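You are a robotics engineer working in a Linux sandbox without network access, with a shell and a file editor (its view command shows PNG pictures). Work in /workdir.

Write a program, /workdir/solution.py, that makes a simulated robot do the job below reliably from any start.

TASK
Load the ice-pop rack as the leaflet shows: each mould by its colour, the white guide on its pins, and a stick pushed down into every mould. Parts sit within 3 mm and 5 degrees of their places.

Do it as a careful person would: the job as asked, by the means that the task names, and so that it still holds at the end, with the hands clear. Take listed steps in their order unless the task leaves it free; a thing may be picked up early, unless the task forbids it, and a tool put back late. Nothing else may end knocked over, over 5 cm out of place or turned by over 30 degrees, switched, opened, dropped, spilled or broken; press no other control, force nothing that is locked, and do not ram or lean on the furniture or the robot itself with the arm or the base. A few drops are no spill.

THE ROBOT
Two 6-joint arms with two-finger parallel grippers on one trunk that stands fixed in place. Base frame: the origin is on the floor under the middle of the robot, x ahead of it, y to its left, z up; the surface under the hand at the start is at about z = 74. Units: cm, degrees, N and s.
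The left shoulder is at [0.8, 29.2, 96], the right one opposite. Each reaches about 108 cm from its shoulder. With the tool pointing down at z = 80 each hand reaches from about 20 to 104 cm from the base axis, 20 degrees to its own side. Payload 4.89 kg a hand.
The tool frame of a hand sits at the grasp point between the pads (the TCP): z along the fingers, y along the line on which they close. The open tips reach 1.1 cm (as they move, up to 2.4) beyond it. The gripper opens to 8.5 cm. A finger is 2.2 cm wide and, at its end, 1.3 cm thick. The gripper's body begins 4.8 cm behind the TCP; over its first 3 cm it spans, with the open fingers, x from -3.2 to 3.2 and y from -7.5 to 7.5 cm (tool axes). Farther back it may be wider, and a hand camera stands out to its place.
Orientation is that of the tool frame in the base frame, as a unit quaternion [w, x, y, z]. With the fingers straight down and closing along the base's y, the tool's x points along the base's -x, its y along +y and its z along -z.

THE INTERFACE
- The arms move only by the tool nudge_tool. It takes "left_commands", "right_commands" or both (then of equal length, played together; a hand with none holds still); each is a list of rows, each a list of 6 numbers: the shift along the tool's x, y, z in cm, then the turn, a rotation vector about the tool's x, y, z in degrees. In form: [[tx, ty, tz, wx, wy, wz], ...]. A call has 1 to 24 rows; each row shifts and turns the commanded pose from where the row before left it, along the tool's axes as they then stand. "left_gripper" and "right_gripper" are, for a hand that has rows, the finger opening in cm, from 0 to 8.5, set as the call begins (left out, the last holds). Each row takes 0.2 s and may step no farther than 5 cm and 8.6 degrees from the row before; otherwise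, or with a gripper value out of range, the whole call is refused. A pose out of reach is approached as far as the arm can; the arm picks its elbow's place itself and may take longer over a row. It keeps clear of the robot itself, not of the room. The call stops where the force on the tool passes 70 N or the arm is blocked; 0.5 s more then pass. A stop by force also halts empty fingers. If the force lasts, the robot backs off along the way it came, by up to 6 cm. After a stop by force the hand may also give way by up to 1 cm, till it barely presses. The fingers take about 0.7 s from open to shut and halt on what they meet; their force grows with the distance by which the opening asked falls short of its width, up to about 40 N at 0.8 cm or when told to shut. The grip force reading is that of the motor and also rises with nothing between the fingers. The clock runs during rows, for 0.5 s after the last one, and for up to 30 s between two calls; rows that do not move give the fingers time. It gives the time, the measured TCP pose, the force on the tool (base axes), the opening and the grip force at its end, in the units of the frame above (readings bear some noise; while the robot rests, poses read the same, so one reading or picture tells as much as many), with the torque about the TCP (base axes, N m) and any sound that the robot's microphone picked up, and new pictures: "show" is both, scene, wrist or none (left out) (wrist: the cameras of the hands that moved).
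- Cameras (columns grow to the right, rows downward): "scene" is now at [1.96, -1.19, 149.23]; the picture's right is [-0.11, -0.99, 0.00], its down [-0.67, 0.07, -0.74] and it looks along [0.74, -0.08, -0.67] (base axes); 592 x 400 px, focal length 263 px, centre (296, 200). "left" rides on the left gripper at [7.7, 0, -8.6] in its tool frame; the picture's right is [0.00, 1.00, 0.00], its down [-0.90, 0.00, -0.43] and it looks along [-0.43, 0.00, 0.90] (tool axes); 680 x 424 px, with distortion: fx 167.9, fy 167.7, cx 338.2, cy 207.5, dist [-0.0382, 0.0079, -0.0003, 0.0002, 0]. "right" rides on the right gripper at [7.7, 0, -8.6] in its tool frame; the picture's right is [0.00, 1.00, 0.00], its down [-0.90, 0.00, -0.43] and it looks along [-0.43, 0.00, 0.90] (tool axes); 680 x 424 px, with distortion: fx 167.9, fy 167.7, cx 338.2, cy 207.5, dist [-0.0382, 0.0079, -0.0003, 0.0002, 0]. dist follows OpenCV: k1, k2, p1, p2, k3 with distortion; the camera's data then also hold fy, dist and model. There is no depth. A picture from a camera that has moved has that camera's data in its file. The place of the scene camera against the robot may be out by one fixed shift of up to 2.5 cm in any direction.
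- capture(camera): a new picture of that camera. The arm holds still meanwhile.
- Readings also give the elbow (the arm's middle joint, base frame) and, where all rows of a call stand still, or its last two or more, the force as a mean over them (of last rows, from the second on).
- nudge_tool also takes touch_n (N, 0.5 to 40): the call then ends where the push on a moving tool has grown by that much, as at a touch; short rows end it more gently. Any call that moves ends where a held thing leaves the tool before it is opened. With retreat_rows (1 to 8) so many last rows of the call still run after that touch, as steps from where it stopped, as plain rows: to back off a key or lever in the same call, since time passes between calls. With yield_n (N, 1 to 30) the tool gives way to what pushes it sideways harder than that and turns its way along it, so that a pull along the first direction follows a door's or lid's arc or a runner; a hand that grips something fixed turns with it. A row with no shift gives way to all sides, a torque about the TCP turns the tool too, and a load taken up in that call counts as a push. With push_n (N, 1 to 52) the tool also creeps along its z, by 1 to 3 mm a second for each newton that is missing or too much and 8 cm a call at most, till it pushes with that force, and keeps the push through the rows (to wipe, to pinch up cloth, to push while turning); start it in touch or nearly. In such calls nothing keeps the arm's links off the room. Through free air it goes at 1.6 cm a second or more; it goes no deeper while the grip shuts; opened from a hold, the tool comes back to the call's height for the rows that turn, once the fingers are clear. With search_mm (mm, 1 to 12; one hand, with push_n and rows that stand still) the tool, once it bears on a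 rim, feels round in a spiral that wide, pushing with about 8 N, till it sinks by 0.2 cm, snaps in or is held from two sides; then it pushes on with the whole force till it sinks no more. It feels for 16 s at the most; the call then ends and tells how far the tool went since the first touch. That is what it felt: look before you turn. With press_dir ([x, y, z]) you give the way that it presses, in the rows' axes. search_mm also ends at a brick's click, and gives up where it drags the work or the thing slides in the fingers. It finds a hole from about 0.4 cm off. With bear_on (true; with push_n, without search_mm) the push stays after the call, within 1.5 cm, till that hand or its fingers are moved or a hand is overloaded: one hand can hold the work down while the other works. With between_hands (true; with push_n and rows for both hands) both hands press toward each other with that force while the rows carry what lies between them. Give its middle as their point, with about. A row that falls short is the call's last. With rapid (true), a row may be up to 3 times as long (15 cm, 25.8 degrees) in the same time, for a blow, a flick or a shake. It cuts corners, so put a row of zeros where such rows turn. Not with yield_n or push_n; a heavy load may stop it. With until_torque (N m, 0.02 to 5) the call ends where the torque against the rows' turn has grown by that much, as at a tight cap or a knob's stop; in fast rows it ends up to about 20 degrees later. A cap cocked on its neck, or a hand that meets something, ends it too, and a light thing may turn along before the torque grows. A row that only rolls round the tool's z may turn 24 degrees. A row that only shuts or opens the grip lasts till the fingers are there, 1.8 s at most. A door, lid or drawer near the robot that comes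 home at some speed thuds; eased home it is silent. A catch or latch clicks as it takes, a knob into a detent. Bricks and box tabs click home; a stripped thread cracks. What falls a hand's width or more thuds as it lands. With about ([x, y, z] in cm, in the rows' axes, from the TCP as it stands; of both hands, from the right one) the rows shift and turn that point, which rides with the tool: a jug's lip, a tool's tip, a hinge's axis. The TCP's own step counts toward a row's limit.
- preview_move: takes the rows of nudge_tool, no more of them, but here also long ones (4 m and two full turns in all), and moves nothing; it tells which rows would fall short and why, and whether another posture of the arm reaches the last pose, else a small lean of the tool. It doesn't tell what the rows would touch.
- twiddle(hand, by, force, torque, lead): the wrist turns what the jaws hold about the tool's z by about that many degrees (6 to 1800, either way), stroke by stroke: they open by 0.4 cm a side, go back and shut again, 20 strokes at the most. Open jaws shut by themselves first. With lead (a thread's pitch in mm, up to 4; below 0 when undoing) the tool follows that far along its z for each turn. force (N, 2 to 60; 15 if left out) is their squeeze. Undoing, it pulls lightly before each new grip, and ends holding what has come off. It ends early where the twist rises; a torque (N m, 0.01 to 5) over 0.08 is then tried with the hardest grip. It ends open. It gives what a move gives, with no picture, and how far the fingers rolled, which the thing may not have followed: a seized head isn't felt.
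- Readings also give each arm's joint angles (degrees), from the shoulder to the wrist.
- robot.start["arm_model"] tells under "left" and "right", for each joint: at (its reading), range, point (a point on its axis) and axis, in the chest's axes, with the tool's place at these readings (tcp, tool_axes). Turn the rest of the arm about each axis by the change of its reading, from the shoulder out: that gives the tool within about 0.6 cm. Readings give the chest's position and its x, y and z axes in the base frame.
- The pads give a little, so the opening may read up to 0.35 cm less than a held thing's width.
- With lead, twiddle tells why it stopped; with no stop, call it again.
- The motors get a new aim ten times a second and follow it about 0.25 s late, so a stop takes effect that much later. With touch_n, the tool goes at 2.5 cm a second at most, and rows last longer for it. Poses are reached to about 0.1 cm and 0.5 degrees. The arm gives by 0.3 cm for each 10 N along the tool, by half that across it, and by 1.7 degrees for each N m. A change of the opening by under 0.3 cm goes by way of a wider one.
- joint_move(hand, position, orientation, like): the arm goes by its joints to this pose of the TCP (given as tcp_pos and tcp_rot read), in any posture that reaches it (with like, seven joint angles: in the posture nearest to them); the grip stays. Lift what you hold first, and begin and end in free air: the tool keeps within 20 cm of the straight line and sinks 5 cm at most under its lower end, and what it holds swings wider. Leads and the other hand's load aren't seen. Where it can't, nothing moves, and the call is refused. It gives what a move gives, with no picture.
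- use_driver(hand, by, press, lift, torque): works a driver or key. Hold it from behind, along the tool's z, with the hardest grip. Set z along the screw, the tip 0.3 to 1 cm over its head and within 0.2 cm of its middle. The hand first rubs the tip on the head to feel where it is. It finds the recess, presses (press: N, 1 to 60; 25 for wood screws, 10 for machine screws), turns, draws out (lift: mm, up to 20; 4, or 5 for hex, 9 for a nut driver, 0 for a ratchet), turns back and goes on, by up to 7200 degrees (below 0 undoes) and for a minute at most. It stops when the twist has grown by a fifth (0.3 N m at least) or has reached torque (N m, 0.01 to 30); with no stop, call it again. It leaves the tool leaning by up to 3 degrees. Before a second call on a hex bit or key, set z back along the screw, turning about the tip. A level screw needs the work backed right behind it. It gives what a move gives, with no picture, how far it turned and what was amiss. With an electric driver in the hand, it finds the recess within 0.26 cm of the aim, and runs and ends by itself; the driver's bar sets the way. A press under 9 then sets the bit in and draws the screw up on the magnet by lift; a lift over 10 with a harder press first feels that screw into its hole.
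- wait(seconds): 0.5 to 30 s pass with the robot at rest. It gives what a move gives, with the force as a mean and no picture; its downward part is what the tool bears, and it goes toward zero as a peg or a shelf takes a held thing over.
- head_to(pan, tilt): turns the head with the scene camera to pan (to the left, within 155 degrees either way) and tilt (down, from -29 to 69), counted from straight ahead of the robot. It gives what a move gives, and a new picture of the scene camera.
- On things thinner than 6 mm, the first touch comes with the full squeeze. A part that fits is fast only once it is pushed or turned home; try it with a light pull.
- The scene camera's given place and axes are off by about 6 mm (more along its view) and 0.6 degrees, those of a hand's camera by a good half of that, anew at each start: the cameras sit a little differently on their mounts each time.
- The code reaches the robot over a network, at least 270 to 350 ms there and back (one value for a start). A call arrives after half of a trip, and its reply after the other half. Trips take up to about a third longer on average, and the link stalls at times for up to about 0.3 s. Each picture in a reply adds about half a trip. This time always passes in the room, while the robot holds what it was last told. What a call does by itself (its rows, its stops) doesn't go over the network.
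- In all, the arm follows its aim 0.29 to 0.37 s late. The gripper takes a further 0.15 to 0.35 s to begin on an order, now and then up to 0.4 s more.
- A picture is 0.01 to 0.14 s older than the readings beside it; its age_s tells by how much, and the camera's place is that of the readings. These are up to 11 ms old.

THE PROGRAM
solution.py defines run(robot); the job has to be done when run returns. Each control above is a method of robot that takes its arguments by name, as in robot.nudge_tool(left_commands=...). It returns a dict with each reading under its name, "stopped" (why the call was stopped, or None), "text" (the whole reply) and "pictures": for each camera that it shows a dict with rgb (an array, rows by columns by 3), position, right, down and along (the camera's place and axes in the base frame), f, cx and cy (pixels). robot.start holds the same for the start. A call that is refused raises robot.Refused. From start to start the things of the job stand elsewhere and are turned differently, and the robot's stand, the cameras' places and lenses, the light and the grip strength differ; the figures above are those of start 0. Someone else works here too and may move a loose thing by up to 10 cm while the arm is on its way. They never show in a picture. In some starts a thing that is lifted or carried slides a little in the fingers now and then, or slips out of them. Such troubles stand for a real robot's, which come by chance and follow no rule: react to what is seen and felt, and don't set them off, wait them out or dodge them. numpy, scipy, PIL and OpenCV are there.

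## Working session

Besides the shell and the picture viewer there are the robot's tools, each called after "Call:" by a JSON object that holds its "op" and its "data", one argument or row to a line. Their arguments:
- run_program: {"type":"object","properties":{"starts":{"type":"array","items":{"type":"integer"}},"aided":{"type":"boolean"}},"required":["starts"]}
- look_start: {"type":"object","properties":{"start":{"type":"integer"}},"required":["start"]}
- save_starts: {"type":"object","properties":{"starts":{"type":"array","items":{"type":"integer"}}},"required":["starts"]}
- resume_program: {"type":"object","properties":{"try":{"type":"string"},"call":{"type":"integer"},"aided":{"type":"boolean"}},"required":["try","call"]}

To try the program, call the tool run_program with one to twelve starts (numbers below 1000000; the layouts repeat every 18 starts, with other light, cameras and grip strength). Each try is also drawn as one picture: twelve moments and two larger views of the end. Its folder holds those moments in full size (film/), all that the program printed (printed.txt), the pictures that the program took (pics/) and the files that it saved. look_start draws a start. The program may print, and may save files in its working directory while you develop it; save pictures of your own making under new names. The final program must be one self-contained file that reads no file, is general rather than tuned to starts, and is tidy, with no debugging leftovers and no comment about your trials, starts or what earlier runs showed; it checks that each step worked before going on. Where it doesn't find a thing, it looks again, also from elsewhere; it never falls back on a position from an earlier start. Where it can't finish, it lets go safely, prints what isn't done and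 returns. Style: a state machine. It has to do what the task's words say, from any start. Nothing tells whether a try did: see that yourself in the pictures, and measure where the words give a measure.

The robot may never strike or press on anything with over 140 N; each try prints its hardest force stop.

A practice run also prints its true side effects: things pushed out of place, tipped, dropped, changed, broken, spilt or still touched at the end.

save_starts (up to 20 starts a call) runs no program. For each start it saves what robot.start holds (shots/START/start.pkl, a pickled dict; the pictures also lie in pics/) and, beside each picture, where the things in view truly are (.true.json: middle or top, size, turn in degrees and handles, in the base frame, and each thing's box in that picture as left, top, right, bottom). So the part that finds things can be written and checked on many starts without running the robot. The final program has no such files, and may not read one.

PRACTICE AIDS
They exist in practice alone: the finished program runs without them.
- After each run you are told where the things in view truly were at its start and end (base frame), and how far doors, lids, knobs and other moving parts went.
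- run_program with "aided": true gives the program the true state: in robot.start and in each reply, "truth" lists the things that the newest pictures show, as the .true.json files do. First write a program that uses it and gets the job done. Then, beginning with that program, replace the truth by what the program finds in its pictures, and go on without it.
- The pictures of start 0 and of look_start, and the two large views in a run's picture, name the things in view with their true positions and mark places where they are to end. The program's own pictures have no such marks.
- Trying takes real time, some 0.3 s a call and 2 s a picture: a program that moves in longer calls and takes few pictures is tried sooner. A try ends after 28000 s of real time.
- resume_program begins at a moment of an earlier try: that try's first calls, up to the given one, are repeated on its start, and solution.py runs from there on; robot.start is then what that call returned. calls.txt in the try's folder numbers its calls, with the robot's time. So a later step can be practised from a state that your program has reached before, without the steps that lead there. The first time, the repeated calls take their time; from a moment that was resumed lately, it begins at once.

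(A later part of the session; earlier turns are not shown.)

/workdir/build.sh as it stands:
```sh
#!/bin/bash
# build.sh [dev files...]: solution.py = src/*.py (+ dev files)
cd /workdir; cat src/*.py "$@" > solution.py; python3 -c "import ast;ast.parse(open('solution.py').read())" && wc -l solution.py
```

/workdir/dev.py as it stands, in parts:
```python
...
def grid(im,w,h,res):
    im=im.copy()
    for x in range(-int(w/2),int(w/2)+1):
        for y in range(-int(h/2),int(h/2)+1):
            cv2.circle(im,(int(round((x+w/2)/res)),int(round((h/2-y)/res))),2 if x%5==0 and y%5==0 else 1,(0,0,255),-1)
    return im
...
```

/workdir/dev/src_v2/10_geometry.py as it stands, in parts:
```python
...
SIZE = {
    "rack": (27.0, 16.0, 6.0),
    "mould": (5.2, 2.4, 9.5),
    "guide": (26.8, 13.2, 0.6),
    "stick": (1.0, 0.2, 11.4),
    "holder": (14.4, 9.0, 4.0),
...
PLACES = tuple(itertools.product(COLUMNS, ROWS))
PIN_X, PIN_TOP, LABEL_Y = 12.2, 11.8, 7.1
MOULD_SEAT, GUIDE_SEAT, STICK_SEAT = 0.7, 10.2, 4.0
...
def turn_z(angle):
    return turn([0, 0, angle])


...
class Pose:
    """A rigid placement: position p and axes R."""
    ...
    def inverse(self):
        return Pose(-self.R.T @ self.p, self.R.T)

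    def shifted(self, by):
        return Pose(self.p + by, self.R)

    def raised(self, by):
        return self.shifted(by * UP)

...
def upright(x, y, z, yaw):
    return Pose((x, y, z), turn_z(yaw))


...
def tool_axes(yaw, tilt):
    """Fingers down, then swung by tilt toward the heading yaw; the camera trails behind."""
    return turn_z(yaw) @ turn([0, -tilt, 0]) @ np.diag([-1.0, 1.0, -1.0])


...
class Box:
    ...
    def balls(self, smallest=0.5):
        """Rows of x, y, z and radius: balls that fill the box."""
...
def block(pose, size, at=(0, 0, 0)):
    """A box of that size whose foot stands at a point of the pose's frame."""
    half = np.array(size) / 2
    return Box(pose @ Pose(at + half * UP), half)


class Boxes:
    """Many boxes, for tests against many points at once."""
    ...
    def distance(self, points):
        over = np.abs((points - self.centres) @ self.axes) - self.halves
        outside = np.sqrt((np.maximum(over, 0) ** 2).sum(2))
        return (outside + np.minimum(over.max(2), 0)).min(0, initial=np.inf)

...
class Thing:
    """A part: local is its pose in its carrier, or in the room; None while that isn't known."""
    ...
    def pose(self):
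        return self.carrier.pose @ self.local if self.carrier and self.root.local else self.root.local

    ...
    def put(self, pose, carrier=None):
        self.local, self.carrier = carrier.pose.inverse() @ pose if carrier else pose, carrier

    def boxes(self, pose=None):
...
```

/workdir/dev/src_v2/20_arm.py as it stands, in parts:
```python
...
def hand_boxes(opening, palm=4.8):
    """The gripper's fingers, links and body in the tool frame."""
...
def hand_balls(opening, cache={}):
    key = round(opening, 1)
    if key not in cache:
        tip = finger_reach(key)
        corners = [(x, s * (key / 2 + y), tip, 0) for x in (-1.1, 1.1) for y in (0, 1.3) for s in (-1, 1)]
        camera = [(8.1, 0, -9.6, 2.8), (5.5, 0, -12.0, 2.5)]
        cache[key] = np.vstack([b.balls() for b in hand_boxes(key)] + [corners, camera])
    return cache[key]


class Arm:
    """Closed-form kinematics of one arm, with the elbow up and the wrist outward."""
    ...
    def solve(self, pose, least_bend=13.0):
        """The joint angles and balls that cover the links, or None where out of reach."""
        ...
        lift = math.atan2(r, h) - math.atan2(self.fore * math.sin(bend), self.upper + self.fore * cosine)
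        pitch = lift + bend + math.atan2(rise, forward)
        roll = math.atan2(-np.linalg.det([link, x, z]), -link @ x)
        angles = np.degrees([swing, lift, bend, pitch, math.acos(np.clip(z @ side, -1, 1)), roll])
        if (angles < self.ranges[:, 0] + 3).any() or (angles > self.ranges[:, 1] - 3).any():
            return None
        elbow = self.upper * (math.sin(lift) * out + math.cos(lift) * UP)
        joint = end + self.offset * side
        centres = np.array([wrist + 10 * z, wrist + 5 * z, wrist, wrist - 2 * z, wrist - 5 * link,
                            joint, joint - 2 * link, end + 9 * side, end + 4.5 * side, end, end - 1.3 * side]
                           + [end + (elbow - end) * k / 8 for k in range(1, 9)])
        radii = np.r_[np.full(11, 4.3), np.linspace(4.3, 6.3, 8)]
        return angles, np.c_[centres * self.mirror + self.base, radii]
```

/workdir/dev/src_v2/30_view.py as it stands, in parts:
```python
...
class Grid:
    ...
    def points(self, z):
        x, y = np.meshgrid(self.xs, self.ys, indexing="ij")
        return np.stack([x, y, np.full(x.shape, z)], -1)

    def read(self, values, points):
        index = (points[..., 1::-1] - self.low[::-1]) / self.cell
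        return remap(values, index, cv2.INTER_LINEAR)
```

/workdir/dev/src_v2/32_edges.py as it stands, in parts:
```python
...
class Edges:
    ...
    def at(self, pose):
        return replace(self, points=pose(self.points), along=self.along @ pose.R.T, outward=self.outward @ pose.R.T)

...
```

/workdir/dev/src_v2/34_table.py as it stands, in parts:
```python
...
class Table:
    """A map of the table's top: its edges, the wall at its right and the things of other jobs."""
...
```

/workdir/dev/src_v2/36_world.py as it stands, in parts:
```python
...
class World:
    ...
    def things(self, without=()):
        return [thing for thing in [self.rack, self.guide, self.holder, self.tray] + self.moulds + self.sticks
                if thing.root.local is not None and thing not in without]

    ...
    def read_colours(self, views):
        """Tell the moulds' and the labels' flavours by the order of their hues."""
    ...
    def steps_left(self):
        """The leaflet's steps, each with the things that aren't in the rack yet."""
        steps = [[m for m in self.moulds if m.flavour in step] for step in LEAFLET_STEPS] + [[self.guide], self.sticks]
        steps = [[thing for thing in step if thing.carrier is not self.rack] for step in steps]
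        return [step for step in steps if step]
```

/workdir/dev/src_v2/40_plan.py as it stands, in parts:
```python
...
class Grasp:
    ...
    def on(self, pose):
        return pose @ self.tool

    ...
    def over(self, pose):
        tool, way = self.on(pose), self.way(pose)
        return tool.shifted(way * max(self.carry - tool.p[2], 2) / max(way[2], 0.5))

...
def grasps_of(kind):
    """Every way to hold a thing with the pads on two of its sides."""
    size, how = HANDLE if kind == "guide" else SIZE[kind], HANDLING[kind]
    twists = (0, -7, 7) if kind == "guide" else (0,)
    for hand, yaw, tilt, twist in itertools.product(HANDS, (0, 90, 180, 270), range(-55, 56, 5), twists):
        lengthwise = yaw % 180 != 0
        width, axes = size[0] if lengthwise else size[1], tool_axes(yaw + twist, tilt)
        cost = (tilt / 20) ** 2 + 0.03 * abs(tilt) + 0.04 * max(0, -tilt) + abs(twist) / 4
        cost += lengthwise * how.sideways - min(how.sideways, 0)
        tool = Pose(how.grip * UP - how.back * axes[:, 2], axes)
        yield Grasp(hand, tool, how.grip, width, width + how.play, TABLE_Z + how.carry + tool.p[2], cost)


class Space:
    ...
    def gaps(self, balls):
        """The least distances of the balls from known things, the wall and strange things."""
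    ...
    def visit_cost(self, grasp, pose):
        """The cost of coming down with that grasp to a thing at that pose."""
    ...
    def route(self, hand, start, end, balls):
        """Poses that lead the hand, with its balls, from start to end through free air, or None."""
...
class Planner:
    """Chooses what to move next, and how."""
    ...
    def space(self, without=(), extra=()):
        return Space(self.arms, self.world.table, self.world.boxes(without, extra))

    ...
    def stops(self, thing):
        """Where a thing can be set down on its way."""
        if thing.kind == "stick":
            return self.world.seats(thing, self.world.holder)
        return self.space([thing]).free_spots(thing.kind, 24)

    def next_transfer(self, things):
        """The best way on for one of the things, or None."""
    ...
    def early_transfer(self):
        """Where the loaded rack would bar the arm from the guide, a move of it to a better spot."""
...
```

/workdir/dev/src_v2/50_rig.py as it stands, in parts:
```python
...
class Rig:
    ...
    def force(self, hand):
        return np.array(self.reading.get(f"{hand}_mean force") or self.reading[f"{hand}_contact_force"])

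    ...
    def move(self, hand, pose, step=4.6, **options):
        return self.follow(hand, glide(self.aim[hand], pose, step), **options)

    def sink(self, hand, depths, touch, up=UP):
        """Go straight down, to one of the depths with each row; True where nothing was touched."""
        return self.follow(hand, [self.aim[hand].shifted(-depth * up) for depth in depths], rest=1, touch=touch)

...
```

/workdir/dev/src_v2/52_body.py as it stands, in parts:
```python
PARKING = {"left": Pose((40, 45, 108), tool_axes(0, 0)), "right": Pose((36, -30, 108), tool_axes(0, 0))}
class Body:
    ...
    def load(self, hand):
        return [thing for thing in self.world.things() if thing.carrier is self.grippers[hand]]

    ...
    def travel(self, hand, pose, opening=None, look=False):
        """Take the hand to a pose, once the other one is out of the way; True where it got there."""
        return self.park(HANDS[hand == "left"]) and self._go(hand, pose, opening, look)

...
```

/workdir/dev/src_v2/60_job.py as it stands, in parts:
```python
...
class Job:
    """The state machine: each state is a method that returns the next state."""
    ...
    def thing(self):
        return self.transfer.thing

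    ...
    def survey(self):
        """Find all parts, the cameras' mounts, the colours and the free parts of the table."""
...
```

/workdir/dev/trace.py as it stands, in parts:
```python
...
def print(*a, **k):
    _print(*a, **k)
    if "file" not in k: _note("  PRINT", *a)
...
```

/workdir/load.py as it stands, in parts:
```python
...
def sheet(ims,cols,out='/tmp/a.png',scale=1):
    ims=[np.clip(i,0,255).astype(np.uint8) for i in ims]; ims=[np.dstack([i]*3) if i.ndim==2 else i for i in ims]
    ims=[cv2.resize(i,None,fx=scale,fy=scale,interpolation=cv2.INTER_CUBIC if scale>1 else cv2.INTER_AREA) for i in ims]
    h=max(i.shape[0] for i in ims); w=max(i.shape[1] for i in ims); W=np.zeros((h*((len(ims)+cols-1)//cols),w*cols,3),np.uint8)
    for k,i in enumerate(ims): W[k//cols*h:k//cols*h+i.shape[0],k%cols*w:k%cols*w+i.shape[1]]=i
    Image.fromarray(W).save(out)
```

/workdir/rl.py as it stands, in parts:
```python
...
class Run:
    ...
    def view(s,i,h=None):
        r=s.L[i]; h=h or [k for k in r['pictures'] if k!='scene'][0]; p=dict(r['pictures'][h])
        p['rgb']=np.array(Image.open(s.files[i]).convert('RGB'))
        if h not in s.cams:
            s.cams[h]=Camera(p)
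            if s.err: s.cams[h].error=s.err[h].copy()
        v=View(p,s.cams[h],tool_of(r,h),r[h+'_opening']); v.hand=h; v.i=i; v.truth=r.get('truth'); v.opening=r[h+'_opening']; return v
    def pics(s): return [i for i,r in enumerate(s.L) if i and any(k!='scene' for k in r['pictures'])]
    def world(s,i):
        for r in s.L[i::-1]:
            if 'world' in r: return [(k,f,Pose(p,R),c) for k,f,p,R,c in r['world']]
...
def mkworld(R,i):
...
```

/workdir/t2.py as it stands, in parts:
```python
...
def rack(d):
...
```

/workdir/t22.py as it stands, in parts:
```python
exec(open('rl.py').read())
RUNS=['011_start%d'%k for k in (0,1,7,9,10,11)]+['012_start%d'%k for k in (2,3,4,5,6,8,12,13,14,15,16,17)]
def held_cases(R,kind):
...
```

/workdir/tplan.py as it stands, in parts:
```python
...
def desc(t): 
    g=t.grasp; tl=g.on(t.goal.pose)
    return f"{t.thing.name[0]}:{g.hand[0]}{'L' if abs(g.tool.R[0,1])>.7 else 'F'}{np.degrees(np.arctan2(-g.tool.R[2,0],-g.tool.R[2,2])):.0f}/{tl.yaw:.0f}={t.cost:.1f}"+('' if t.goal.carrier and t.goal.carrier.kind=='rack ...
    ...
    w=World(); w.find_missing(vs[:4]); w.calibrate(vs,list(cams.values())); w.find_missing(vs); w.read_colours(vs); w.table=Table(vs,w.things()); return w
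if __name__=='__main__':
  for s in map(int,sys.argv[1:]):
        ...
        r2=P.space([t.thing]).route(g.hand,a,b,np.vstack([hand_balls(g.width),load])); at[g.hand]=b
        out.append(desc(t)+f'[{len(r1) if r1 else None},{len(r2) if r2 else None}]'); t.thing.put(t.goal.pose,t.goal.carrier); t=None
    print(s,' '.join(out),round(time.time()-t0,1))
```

Call:
{"op": "resume_program", "data": {
  "try": "013_start21",
  "call": 19
}}

```text
start 21: the program ran to its end; ended at 113 s after 12 calls; force stops 0; side effects: pop rack is still touched; picture: runs/014_start21/film.png
truly, at the start (base frame, cm): ice-pop rack middle [82.9, -12.9, 79.9], turned -98.0 degrees; mamey mould middle [89.2, 12.9, 79.2], turned -90.0 degrees; mamey mould middle [71.7, 16.4, 78.7], turned -41.0 degrees; lime mould middle [89.2, 7.7, 79.2], turned -90.0 degrees; lime mould middle [80.8, 33.0, 78.7], turned 170.0 degrees; hibiscus mould middle [89.2, 18.1, 79.2], turned -90.0 degrees; hibiscus mould middle [72.5, 6.5, 78.7], turned -106.0 degrees; pineapple mould middle [89.2, 23.3, 79.2], turned -90.0 degrees; pineapple mould middle [81.2, 12.9, 79.2], turned -90.0 degrees; slotted stick guide middle [102.7, -2.1, 75.7], turned -93.0 degrees; ice-pop stick middle [79.5, -34.4, 80.4], turned -101.0 degrees; ice-pop stick middle [84.4, -35.6, 80.4], turned -101.0 degrees; ice-pop stick middle [78.8, -38.0, 80.4], turned -101.0 degrees; ice-pop stick middle [83.7, -39.1, 80.4], turned -101.0 degrees; ice-pop stick middle [78.2, -41.5, 80.4], turned -101.0 degrees; ice-pop stick middle [83.0, -42.7, 80.4], turned -101.0 degrees
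truly, at the end (base frame, cm): ice-pop rack middle [82.9, -12.9, 79.9], turned -98.0 degrees; mamey mould middle [89.2, 12.9, 79.2], turned -90.0 degrees; mamey mould middle [71.7, 16.4, 78.7], turned -41.0 degrees; lime mould middle [89.2, 7.7, 79.2], turned -90.0 degrees; lime mould middle [80.8, 33.0, 78.7], turned 170.0 degrees; hibiscus mould middle [89.2, 18.1, 79.2], turned -90.0 degrees; hibiscus mould middle [72.5, 6.5, 78.7], turned -106.0 degrees; pineapple mould middle [89.2, 23.3, 79.2], turned -90.0 degrees; pineapple mould middle [81.2, 12.9, 79.2], turned -90.0 degrees; slotted stick guide middle [102.7, -2.1, 75.7], turned -93.0 degrees; ice-pop stick middle [79.5, -34.4, 80.4], turned -101.0 degrees; ice-pop stick middle [84.4, -35.6, 80.4], turned -101.0 degrees; ice-pop stick middle [78.8, -38.0, 80.4], turned -101.0 degrees; ice-pop stick middle [83.7, -39.1, 80.4], turned -101.0 degrees; ice-pop stick middle [78.2, -41.5, 80.4], turned -101.0 degrees; ice-pop stick middle [83.0, -42.7, 80.4], turned -101.0 degrees
[101.91  -2.05  78.16] [ 0.05 -0.04 -0.06] [0.02, 0.03, 0.01] None
[101.94  -2.06  77.95] [ 0.13 -0.18  0.15] [0.0, 0.03, 0.0] None
[101.9   -2.07  77.82] [0.34 0.29 1.74] [-0.03, 0.18, -0.02] None
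[101.9   -2.07  77.77] [1.93 0.42 4.06] [-0.01, 0.46, -0.08] None
[101.89  -2.07  77.72] [2.86 0.63 6.48] [-0.01, 0.68, -0.08] None
[101.86  -2.08  77.68] [3.46 0.94 8.19] [-0.04, 0.85, -0.06] None
[101.85  -2.08  77.65] [3.81 1.3  9.31] [-0.08, 1.0, -0.07] None
[101.84  -2.06  77.6 ] [ 1.14 -0.09 12.54] [-0.08, 1.26, -0.04] None
[101.86  -2.07  77.53] [ 1.37  0.24 15.27] [-0.13, 1.44, -0.03] None
```

```bash
cd /workdir && python3 - <<'EOF'
exec(open('rl.py').read())
d=pickle.load(open('shots/3/start.pkl','rb'))
F=sorted(glob.glob('runs/013_start21/film/*.png')); a=np.array(Image.open(F[3]).convert('RGB')); b=np.array(Image.open(F[10]).convert('RGB'))
c=np.array(Image.open('runs/014_start21/film.png').convert('RGB')); print(c.shape)
g=lambda im:(255*(im/255.)**.6)
sheet([cv2.resize(g(a[40:290,420:620]),None,fx=3,fy=3,interpolation=cv2.INTER_CUBIC),cv2.resize(g(b[40:290,380:580]),None,fx=3,fy=3,interpolation=cv2.INTER_CUBIC)],2)
Image.fromarray(c[c.shape[0]//2:]).save('/tmp/b.png')
EOF
```

```text
(1000, 1280, 3)
```

View /tmp/b.png

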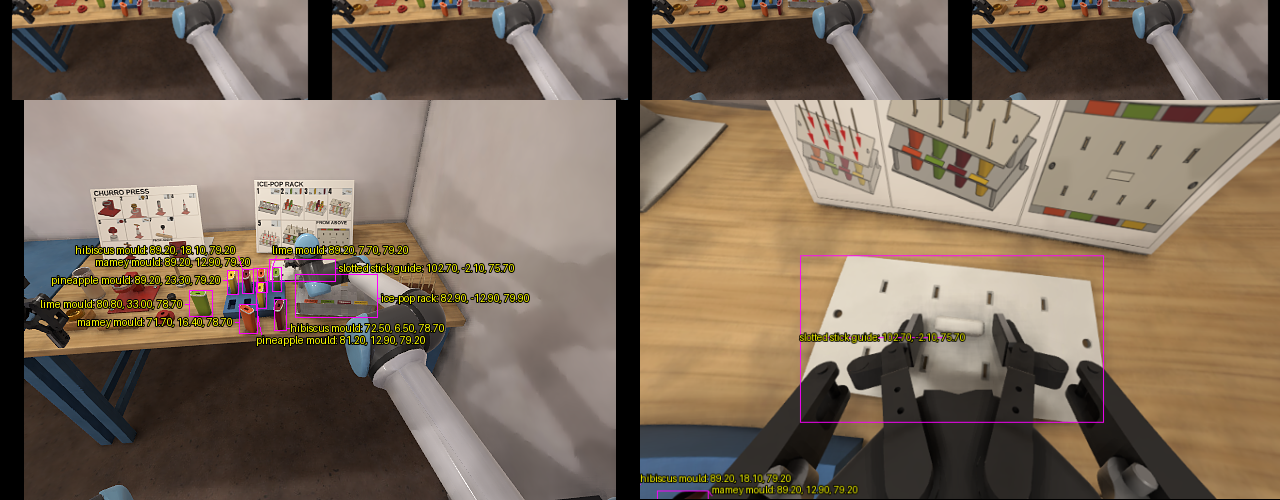

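```bash
cd /workdir && cat > dev/probe3.py <<'EOF'

def run(robot):
    np.set_printoptions(precision=2, suppress=True)
    job = Job(robot); job.survey(); rig, body, h = job.rig, job.body, "right"
    pin = max((job.world.rack.pose((x, 0, PIN_TOP)) for x in (-PIN_X, PIN_X)), key=lambda p: p[1])
    for roll, stations in ((0, (4, 5.5, 7, 8.5, 10, 11.5, 13, 14.5, 16)), (90, (7, 9, 11, 13, 15)), (45, (7, 9, 11, 13))):
        R = tool_axes(0, 60) @ turn_z(roll)
        if R[1, 0] > 0.3: R = tool_axes(0, 60) @ turn_z(-roll)
        down = tool_axes(0, 60)[:, 0] * -1
        for k, s in enumerate(stations):
            tool = Pose(pin + s * R[:, 2] - 7.5 * down, R)
            if k == 0:
                if not body.travel(h, tool.raised(9), 2.3): print("no way", roll); break
            rig.move(h, tool, step=2, rest=2, touch=5)
            rig.sink(h, np.arange(0.3, 6.5, 0.3), 3.0, -down)
            if not rig.touched: print(roll, s, "no touch")
            else:
                for _ in range(6):
                    rig.move(h, rig.aim[h].shifted(0.12 * down), rest=3)
                    if np.linalg.norm(rig.force(h)) > 3: break
                t = rig.pose(h); F = rig.force(h); T = 100 * np.array(rig.reading["right_wrist_torque"])
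                r = pin - t.p
                print(roll, s, "pin in tool", t.inverse()(pin), "F", t.R.T @ F, "torque misfit cm", np.round(np.linalg.norm(T - np.cross(r, F)) / np.linalg.norm(F), 1))
            rig.move(h, tool, step=2)
        rig.move(h, tool.raised(9))
EOF
./build.sh dev/probe3.py
```

```text
1684 solution.py
```

Call:
{"op": "run_program", "data": {
  "starts": [0],
  "aided": true
}}

```text
start 0: the program ran to its end; ended at 220 s after 90 calls; force stops 15, the hardest at 109 N; side effects: none; picture: runs/015_start0/film.png
truly, at the start (base frame, cm): ice-pop rack middle [76.9, -21.3, 79.9], turned -88.0 degrees; mamey mould middle [94.5, 9.3, 78.7], turned 17.0 degrees; mamey mould middle [73.7, 8.4, 79.2], turned -90.0 degrees; lime mould middle [99.6, -2.2, 78.7], turned 76.0 degrees; lime mould middle [70.3, 24.2, 78.7], turned -65.0 degrees; hibiscus mould middle [81.7, 8.4, 79.2], turned -90.0 degrees; hibiscus mould middle [73.6, -2.0, 79.2], turned -90.0 degrees; pineapple mould middle [88.1, 15.1, 78.7], turned -105.0 degrees; pineapple mould middle [73.6, 3.2, 79.2], turned -90.0 degrees; slotted stick guide middle [94.7, -20.0, 75.7], turned -90.0 degrees; ice-pop stick middle [75.4, -42.0, 80.4], turned -87.0 degrees; ice-pop stick middle [80.4, -41.9, 80.4], turned -87.0 degrees; ice-pop stick middle [75.6, -45.6, 80.4], turned -87.0 degrees; ice-pop stick middle [80.6, -45.5, 80.4], turned -87.0 degrees; ice-pop stick middle [75.8, -49.2, 80.4], turned -87.0 degrees; ice-pop stick middle [80.8, -49.1, 80.4], turned -87.0 degrees
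truly, at the end (base frame, cm): ice-pop rack middle [82.8, -21.7, 79.9], turned -103.0 degrees; mamey mould middle [94.5, 9.3, 78.7], turned 17.0 degrees; mamey mould middle [73.7, 8.4, 79.2], turned -90.0 degrees; lime mould middle [99.6, -2.2, 78.7], turned 76.0 degrees; lime mould middle [70.3, 24.2, 78.7], turned -65.0 degrees; hibiscus mould middle [81.7, 8.4, 79.2], turned -90.0 degrees; hibiscus mould middle [73.6, -2.0, 79.2], turned -90.0 degrees; pineapple mould middle [88.1, 15.1, 78.7], turned -105.0 degrees; pineapple mould middle [73.6, 3.2, 79.2], turned -90.0 degrees; slotted stick guide middle [98.0, -21.1, 75.7], turned -103.0 degrees; ice-pop stick middle [80.4, -41.9, 80.4], turned -87.0 degrees; mould holder middle [77.7, 5.8, 75.6], turned -90.0 degrees; leaflet middle [117.3, -10.5, 87.3], turned -86.0 degrees; stick holder middle [78.2, -47.4, 76.1], turned -87.0 degrees
0 4 no touch
0 5.5 no touch
0 7 pin in tool [-0.74  0.03 -4.09] F [ 3.32  0.01 -2.38] torque misfit cm 2.3
0 8.5 pin in tool [-1.93 -0.   -4.54] F [ 2.69  0.16 -2.37] torque misfit cm 2.8
0 10 pin in tool [-1.82 -0.02 -4.6 ] F [ 3.06 -0.25 -3.93] torque misfit cm 4.7
0 11.5 pin in tool [-1.73 -0.04 -4.7 ] F [ 2.88 -0.14 -2.03] torque misfit cm 2.1
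0 13 pin in tool [-1.66 -0.1  -4.81] F [ 3.01 -0.25 -2.39] torque misfit cm 2.3
0 14.5 pin in tool [-1.49 -0.18 -4.97] F [ 3.09  0.36 -2.14] torque misfit cm 1.9
0 16 pin in tool [-0.95 -0.33 -5.8 ] F [ 2.83 -0.08 -1.88] torque misfit cm 2.0
90 7 pin in tool [-0.09  1.27 -1.92] F [ 2.86  1.78 -9.13] torque misfit cm 2.0
90 9 pin in tool [-0.16  1.04 -1.98] F [ 0.21  2.69 -2.29] torque misfit cm 3.2
90 11 pin in tool [-0.08  1.08 -2.11] F [ 0.1   3.49 -3.95] torque misfit cm 4.0
90 13 pin in tool [-0.11  1.23 -2.3 ] F [-0.34  2.7  -2.4 ] torque misfit cm 3.0
90 15 pin in tool [-0.06  1.26 -2.68] F [ 0.65  2.33 -2.29] torque misfit cm 4.4
no way 45
```

```bash
cd /workdir && cat > dev/probe3.py <<'EOF'

def run(robot):
    np.set_printoptions(precision=2, suppress=True)
    job = Job(robot); job.survey(); rig, body, h = job.rig, job.body, "right"
    pin = max((job.world.rack.pose((x, 0, PIN_TOP)) for x in (-PIN_X, PIN_X)), key=lambda p: p[1])
    R0 = tool_axes(180, -60); up = R0[:, 0]
    assert up[2] > 0
    for roll, gap, stations in ((0, 7.5, (6, 7, 8, 9, 10.5, 12, 13.5, 15)), (90, 9.0, (7, 9, 11, 13, 15))):
        R = R0 @ turn_z(roll)
        if R[1, 0] > 0.3: R = R0 @ turn_z(-roll)
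        for k, s in enumerate(stations):
            tool = Pose(pin + s * R[:, 2] + gap * up, R)
            if k == 0 and not body.travel(h, tool.raised(6), 2.3): print("no way", roll); return
            if not rig.move(h, tool, step=2, rest=2, touch=5): print("stopped on the way", roll, s, rig.reading["stopped"]); return
            rig.sink(h, np.arange(0.3, gap - 2.6, 0.3), 3.0, up)
            if not rig.touched: print(roll, s, "no touch", rig.reading["stopped"])
            else:
                for _ in range(6):
                    rig.move(h, rig.aim[h].shifted(-0.12 * up), rest=3)
                    if np.linalg.norm(rig.force(h)) > 3: break
                t = rig.pose(h); F = rig.force(h); T = 100 * np.array(rig.reading["right_wrist_torque"])
                r = pin - t.p
                print(roll, s, "pin in tool", t.inverse()(pin), "F", t.R.T @ F, "torque misfit cm", np.round(np.linalg.norm(T - np.cross(r, F)) / np.linalg.norm(F), 1))
            rig.move(h, tool, step=2)
        rig.move(h, tool.raised(6))
EOF
./build.sh dev/probe3.py
```

```text
1684 solution.py
```

Call:
{"op": "run_program", "data": {
  "starts": [0],
  "aided": true
}}

```text
start 0: the program ran to its end; ended at 235 s after 76 calls; force stops 0; side effects: none; picture: runs/016_start0/film.png
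truly, at the start (base frame, cm): ice-pop rack middle [76.9, -21.3, 79.9], turned -88.0 degrees; mamey mould middle [94.5, 9.3, 78.7], turned 17.0 degrees; mamey mould middle [73.7, 8.4, 79.2], turned -90.0 degrees; lime mould middle [99.6, -2.2, 78.7], turned 76.0 degrees; lime mould middle [70.3, 24.2, 78.7], turned -65.0 degrees; hibiscus mould middle [81.7, 8.4, 79.2], turned -90.0 degrees; hibiscus mould middle [73.6, -2.0, 79.2], turned -90.0 degrees; pineapple mould middle [88.1, 15.1, 78.7], turned -105.0 degrees; pineapple mould middle [73.6, 3.2, 79.2], turned -90.0 degrees; slotted stick guide middle [94.7, -20.0, 75.7], turned -90.0 degrees; ice-pop stick middle [75.4, -42.0, 80.4], turned -87.0 degrees; ice-pop stick middle [80.4, -41.9, 80.4], turned -87.0 degrees; ice-pop stick middle [75.6, -45.6, 80.4], turned -87.0 degrees; ice-pop stick middle [80.6, -45.5, 80.4], turned -87.0 degrees; ice-pop stick middle [75.8, -49.2, 80.4], turned -87.0 degrees; ice-pop stick middle [80.8, -49.1, 80.4], turned -87.0 degrees
truly, at the end (base frame, cm): ice-pop rack middle [76.8, -21.3, 79.9], turned -88.0 degrees; mamey mould middle [94.5, 9.3, 78.7], turned 17.0 degrees; mamey mould middle [73.7, 8.4, 79.2], turned -90.0 degrees; lime mould middle [99.6, -2.2, 78.7], turned 76.0 degrees; lime mould middle [70.3, 24.2, 78.7], turned -65.0 degrees; hibiscus mould middle [81.7, 8.4, 79.2], turned -90.0 degrees; hibiscus mould middle [73.6, -2.0, 79.2], turned -90.0 degrees; pineapple mould middle [88.1, 15.1, 78.7], turned -105.0 degrees; pineapple mould middle [73.6, 3.2, 79.2], turned -90.0 degrees; slotted stick guide middle [94.7, -20.0, 75.7], turned -90.0 degrees; ice-pop stick middle [80.4, -41.9, 80.4], turned -87.0 degrees; leaflet middle [117.3, -10.5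, 87.3], turned -86.0 degrees; mould holder middle [77.7, 5.8, 75.6], turned -90.0 degrees; stick holder middle [78.2, -47.4, 76.1], turned -87.0 degrees
0 6 no touch None
0 7 no touch None
0 8 pin in tool [-3.28  0.12 -8.02] F [ 4.89 -0.35  1.47] torque misfit cm 0.6
0 9 pin in tool [-5.36  0.14 -9.02] F [ 6.17 -0.74  1.08] torque misfit cm 0.5
0 10.5 pin in tool [ -5.39   0.11 -10.53] F [ 3.33 -0.18 -0.83] torque misfit cm 1.1
0 12 pin in tool [ -5.26   0.08 -12.16] F [ 4.45 -0.31  4.97] torque misfit cm 0.7
0 13.5 no touch stopped in row 16 (right hand): the arm was blocked (forearm on something outside); the commanded pose is now the measured one
0 15 no touch stopped in row 14 (right hand): the arm was blocked (forearm on something outside); the commanded pose is now the measured one
90 7 pin in tool [-0.02  4.41 -6.94] F [ 0.02 -5.75  0.98] torque misfit cm 0.2
90 9 pin in tool [ 0.05  3.05 -8.91] F [-0.46 -4.59 -1.8 ] torque misfit cm 1.3
90 11 pin in tool [ -0.04   5.19 -10.91] F [-0.36 -4.89  0.69] torque misfit cm 0.5
90 13 pin in tool [  0.03   5.48 -13.03] F [ 0.02 -2.89  2.15] torque misfit cm 0.8
90 15 no touch stopped in row 18 (right hand): the arm was blocked (forearm on something outside); the commanded pose is now the measured one
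```

```bash
cd /workdir && ls runs/016_start0 runs/016_start0/film; cat runs/016_start0/calls.txt | sed -n 44,56p; python3 - <<'EOF'
exec(open('rl.py').read())
d=pickle.load(open('shots/0/start.pkl','rb')); a=Arm('right',d)
rack=Thing('rack',upright(76.9,-21.3,74,-88)); pin=max((rack.pose((x,0,PIN_TOP)) for x in (-PIN_X,PIN_X)),key=lambda p:p[1])
R0=tool_axes(180,-60); up=R0[:,0]
for s,g in ((12,5.26),(13.5,5.4),(13.5,2.9),(15,3.5)):
    t=Pose(pin+s*R0[:,2]+g*up,R0); ang,b=a.solve(t); dist=Boxes(rack.boxes()).distance(b[:,:3])-b[:,3]; print(s,g,t.p,ang,dist.round(1)); print(b[9:12])
EOF
```

```text
runs/016_start0:
calls.txt
film
film.png
pics
printed.txt
solution.py

runs/016_start0/film:
00_0s.png
01_12s.png
02_43s.png
03_59s.png
04_92s.png
05_109s.png
06_125s.png
07_149s.png
08_168s.png
09_187s.png
10_223s.png
11_235s.png
44 154.4 s nudge_tool
45 158.5 s nudge_tool
46 160.1 s nudge_tool
47 162.1 s nudge_tool
48 166.5 s nudge_tool
49 167.9 s nudge_tool
50 169.4 s nudge_tool
51 173.5 s nudge_tool
52 177.3 s nudge_tool
53 181.6 s nudge_tool
54 183.5 s nudge_tool
55 185.2 s nudge_tool
56 187.2 s nudge_tool
12 5.26 [89.5  -9.11 84.36] [  16.79   61.32   75.28  195.51  104.49 -171.42] [ 1.4  4.5  8.8 10.6  7.6  5.   4.3  4.5  4.   3.7  3.7  8.1 12.4 16.9 21.3 25.8 30.3 34.8 39.3]
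[[ 67.46 -23.42  87.9    4.3 ]
 [ 67.84 -24.67  87.9    4.3 ]
 [ 64.24 -24.4   91.46   4.3 ]]
13.5 5.4 [90.87 -9.11 83.73] [  16.47   63.17   72.2   194.32  104.22 -171.59] [ 1.   3.5  7.5  9.3  6.1  3.8  2.9  3.4  3.1  3.   3.   7.  11.2 15.6 20.  24.5 29.  33.5 38. ]
[[ 68.76 -23.42  87.26   4.3 ]
 [ 69.13 -24.66  87.26   4.3 ]
 [ 65.46 -24.39  90.75   4.3 ]]
13.5 2.9 [89.62 -9.11 81.56] [  16.77   64.3    74.09  197.3   104.47 -171.43] [-1.4  1.9  6.5  8.5  5.4  2.7  2.4  2.   1.4  1.   0.9  5.6 10.  14.5 19.  23.6 28.1 32.6 37.2]
[[ 67.58 -23.42  85.1    4.3 ]
 [ 67.95 -24.67  85.1    4.3 ]
 [ 64.46 -24.36  88.77   4.3 ]]
15 3.5 [91.21 -9.11 81.33] [  16.39   65.94   70.58  195.48  104.15 -171.63] [-0.9  1.1  5.3  7.2  4.7  1.5  1.   1.   0.7  0.6  0.6  4.7  9.  13.4 17.9 22.4 26.9 31.4 36. ]
[[ 69.09 -23.41  84.87   4.3 ]
 [ 69.46 -24.66  84.87   4.3 ]
 [ 65.85 -24.37  88.42   4.3 ]]
```

```bash
cd /workdir && python3 - <<'EOF'
p='src/20_arm.py'; s=open(p).read()
s=s.replace('''        cache[key] = np.vstack([b.balls() for b in hand_boxes(key)] + [corners, camera])''','''        collar = [(*turn_z(angle)[:2, 0] * 4.3, z, 1.2) for angle in range(0, 360, 20) for z in (-9.2, -11.2, -13.2)]
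        cache[key] = np.vstack([b.balls() for b in hand_boxes(key)] + [corners, camera, collar])''')
s=s.replace('''        centres = np.array([wrist + 10 * z, wrist + 5 * z, wrist, wrist - 2 * z, wrist - 5 * link,
                            joint, joint - 2 * link, end + 9 * side, end + 4.5 * side, end, end - 1.3 * side]
                           + [end + (elbow - end) * k / 8 for k in range(1, 9)])
        radii = np.r_[np.full(11, 4.3), np.linspace(4.3, 6.3, 8)]''','''        centres = np.array([wrist + 8 * z, wrist + 4 * z, wrist, wrist - 2 * z, wrist - 5 * link,
                            joint, joint - 2 * link, end + 9 * side, end - 1.3 * side, end + 4.5 * side, end]
                           + [end + (elbow - end) * k / 8 for k in range(1, 9)])
        radii = np.r_[np.full(9, 4.4), 5.3, 5.3, np.linspace(4.4, 6.3, 8)]''')
open(p,'w').write(s)
p='src/40_plan.py'; s=open(p).read()
s=s.replace('twists = (0, -7, 7) if','twists = (0, -8, 8, -16, 16, -24, 24) if')
open(p,'w').write(s)
EOF
cat > tplan2.py <<'EOF'
import sys; args=sys.argv[1:]; sys.argv=sys.argv[:1]
exec(open('tplan.py').read().replace("__name__=='__main__'","False")); exec(open('rl.py').read())
import os
RUN={k:'011_start%d'%k for k in (0,1,7,9,10,11)}|{k:'012_start%d'%k for k in (2,3,4,5,6,8,12,13,14,15,16,17)}
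def surveyed(s):
    R=Run(RUN[s]); i=next(i for i,r in enumerate(R.L) if 'world' in r); w=mkworld(R,i); vs=[R.view(j) for j in R.pics() if j<=i]
    w.read_colours(vs); w.table=Table(vs,w.things()); w.views=vs; return w
def plan(s,kinds='mgs'):
    w=surveyed(s); P=Planner(w,arms); t0=time.time(); out=[]; t=P.early_transfer(); at=dict(PARKING)
    while w.steps_left():
        t=t or P.next_transfer(w.steps_left()[0])
        if t is None: out.append('NONE '+w.steps_left()[0][0].name); break
        g=t.grasp; a=g.over(t.thing.pose); b=g.over(t.goal.pose)
        r1=P.space().route(g.hand,at[g.hand],a,hand_balls(g.opening)); load=np.vstack([x.balls() for x in t.thing.boxes(g.tool.inverse())])
        r2=P.space([t.thing]).route(g.hand,a,b,np.vstack([hand_balls(g.width),load])); at[g.hand]=b
        if t.cost>float(os.environ.get('C',7.5)) or not r1 or not r2 or t.thing.kind=='guide' or not t.goal.carrier: out.append(desc(t)+f'[{len(r1) if r1 else None},{len(r2) if r2 else None}]')
        t.thing.put(t.goal.pose,t.goal.carrier); t=None
    print(s,' '.join(out),round(time.time()-t0,1),flush=True)
if __name__=='__main__':
    for s in map(int,args): plan(s)
EOF
(python3 tplan2.py 0 1 2 3 4 5 6 7 8 > /tmp/p1.txt 2>&1 &) ; python3 tplan2.py 9 10 11 12 13 14 15 16 17 > /tmp/p2.txt 2>&1; sleep 20; cat /tmp/p1.txt /tmp/p2.txt
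```

```text
0 p:lF-0/-0=5.1>>[74. 20.][10,5] g:rL5/2=0.8[7,5] 12.3
1 g:rL10/6=0.7[7,6] s:rL20/-84=7.5[27,10] 10.3
2 g:rL10/-1=0.6[5,6] 8.9
3 g:lL-45/156=29.1>>[102.  14.][35,5] g:lL30/-8=3.2[35,9] s:rL25/82=8.8[26,26] s:rL25/82=7.8[26,26] 11.8
4 g:rL10/1=1.4[5,6] s:rL20/91=7.6[7,22] s:rL25/-89=8.0[22,10] s:rL30/-89=8.6[10,11] 8.3
5 g:rL-0/-4=0.1[6,5] 10.6
6 g:rL10/6=0.6[6,6] 13.0
7 g:rL-0/-0=0.0[6,6] 17.0
8 g:rL-0/-0=0.0[5,6] 17.3
9 g:rL-0/-2=0.0[6,5] 15.3
10 p:lF-0/-0=4.2>>[74. 14.][14,14] g:rL25/-1=2.3[7,6] 8.5
11 p:rF-20/-0=8.6[24,23] g:rL-0/-0=1.2[7,5] 8.1
12 g:rL-0/1=0.0[6,5] 11.7
13 g:rL-0/-6=0.0[6,6] 12.0
14 p:lF-0/-0=4.0>>[78.  0.][12,8] g:rL-30/168=11.5[32,6] s:rL20/86=7.5[20,20] s:rL20/86=8.1[20,20] s:rL25/86=7.8[20,20] 10.1
15 g:rL5/-3=0.2[5,6] s:rL25/-93=8.0[24,9] s:rL25/87=7.8[9,24] 14.1
16 p:lL10/-90=10.2>>[86. 30.][11,12] g:rL10/2=2.0[5,6] 13.4
17 g:rL-10/-5=2.7[26,26] 13.6
```

```bash
cd /workdir && cat > t30.py <<'EOF'
import sys; A=sys.argv[1:]; sys.argv=sys.argv[:1]
exec(open('tplan2.py').read().replace("if __name__=='__main__':\n    for s in map(int,args)","if False:\n    for s in map(int,args)"))
w=surveyed(int(A[0])); P=Planner(w,arms); g=w.guide
loaded = [block(w.rack.pose @ upright(x, y, MOULD_SEAT, 90), SIZE["mould"]) for x, y in PLACES]
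for name,S in (('now',P.space([g])),('later',P.space([g]+w.moulds,loaded))):
    print(name); out=[]
    for gr in grasps_of('guide'):
        t=gr.on(g.pose); sol=arms[gr.hand].solve(t)
        if sol is None or arms[gr.hand].solve(gr.over(g.pose)) is None: continue
        b=hand_balls(gr.opening); a=S.gaps(np.c_[t(b[:,:3]),b[:,3]]); c=S.gaps(sol[1])
        out.append((-min(a[0],c[0]-.3),f"{gr.hand} tilt {np.degrees(np.arctan2(-gr.tool.R[2,0],-gr.tool.R[2,2])):.0f} yaw {t.yaw:.0f} g{gr.cost:.1f} v{S.visit_cost(gr,g.pose):.1f} hand {np.round(a,1)} arm {np.round(c,1)} bend {sol[0][2]:.0f} j6 {sol[0][5]:.0f}"))
    for o in sorted(out)[:7]: print('  ',o[1])
T=w.table; im=np.dstack([T._from_strangers==0,T._from_edges>0,T._from_edges*0])*120.
pts=T.grid.points(74.3).reshape(-1,3); im[...,2]=255*(w.boxes().distance(pts)<0).reshape(im.shape[:2])
sheet([im[::-1,::-1]],1,scale=3); print([s.pose.p[:2] for s in P.stops(g)])
EOF
python3 t30.py 3
```

```text
now
   right tilt -40 yaw -175 g8.8 v5.5 hand [ 0.4 46.4 10.4] arm [ 1.9 20.2 19.1] bend 16 j6 -171
   right tilt -45 yaw -175 g10.2 vinf hand [-0.6 46.3 10.4] arm [ 0.7 20.3 20.1] bend 22 j6 -172
   right tilt -45 yaw 177 g8.2 vinf hand [-0.6 46.8 11. ] arm [ 1.6 21.5 20.5] bend 15 j6 -164
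   right tilt -50 yaw 177 g9.8 vinf hand [-1.5 46.8 11. ] arm [-0.6 21.7 21.5] bend 19 j6 -166
   left tilt -45 yaw 153 g14.2 vinf hand [ 0.1 48.5 10. ] arm [-1.3 55.2 15.5] bend 17 j6 172
   left tilt 45 yaw -27 g12.4 vinf hand [-1.  48.5 10. ] arm [-1.3 55.2 15.5] bend 17 j6 -8
   left tilt 45 yaw -19 g10.4 vinf hand [-0.4 47.8 10.5] arm [-2.1 53.7 17.3] bend 15 j6 -1
later
   left tilt -45 yaw 153 g14.2 v5.6 hand [ 0.2 48.5 10. ] arm [ 3.9 55.2 15.5] bend 17 j6 172
   left tilt 45 yaw -19 g10.4 vinf hand [-0.4 47.8 10.5] arm [ 2.8 53.7 17.3] bend 15 j6 -1
   right tilt -40 yaw -175 g8.8 vinf hand [-0.4 46.4 10.4] arm [-0.2 20.2 19.1] bend 16 j6 -171
   left tilt 50 yaw -19 g11.8 vinf hand [-0.7 47.9 10.5] arm [ 1.5 54.  17.3] bend 20 j6 -1
   left tilt 45 yaw -27 g12.4 vinf hand [-1.  48.5 10. ] arm [ 3.9 55.2 15.5] bend 17 j6 -8
   left tilt 50 yaw -27 g13.8 vinf hand [-1.4 48.6 10. ] arm [ 2.  55.7 15.2] bend 22 j6 -8
   left tilt 55 yaw -27 g15.2 vinf hand [-1.4 48.6 10. ] arm [-0.4 56.1 15. ] bend 24 j6 -7
[array([102., -10.]), array([102., -16.]), array([102.,  -4.]), array([102.,   2.]), array([102., -22.]), array([100., -28.]), array([102.,   8.]), array([100., -34.]), array([102.,  14.]), array([102.,  20.]), array([102.,  26.])]
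```

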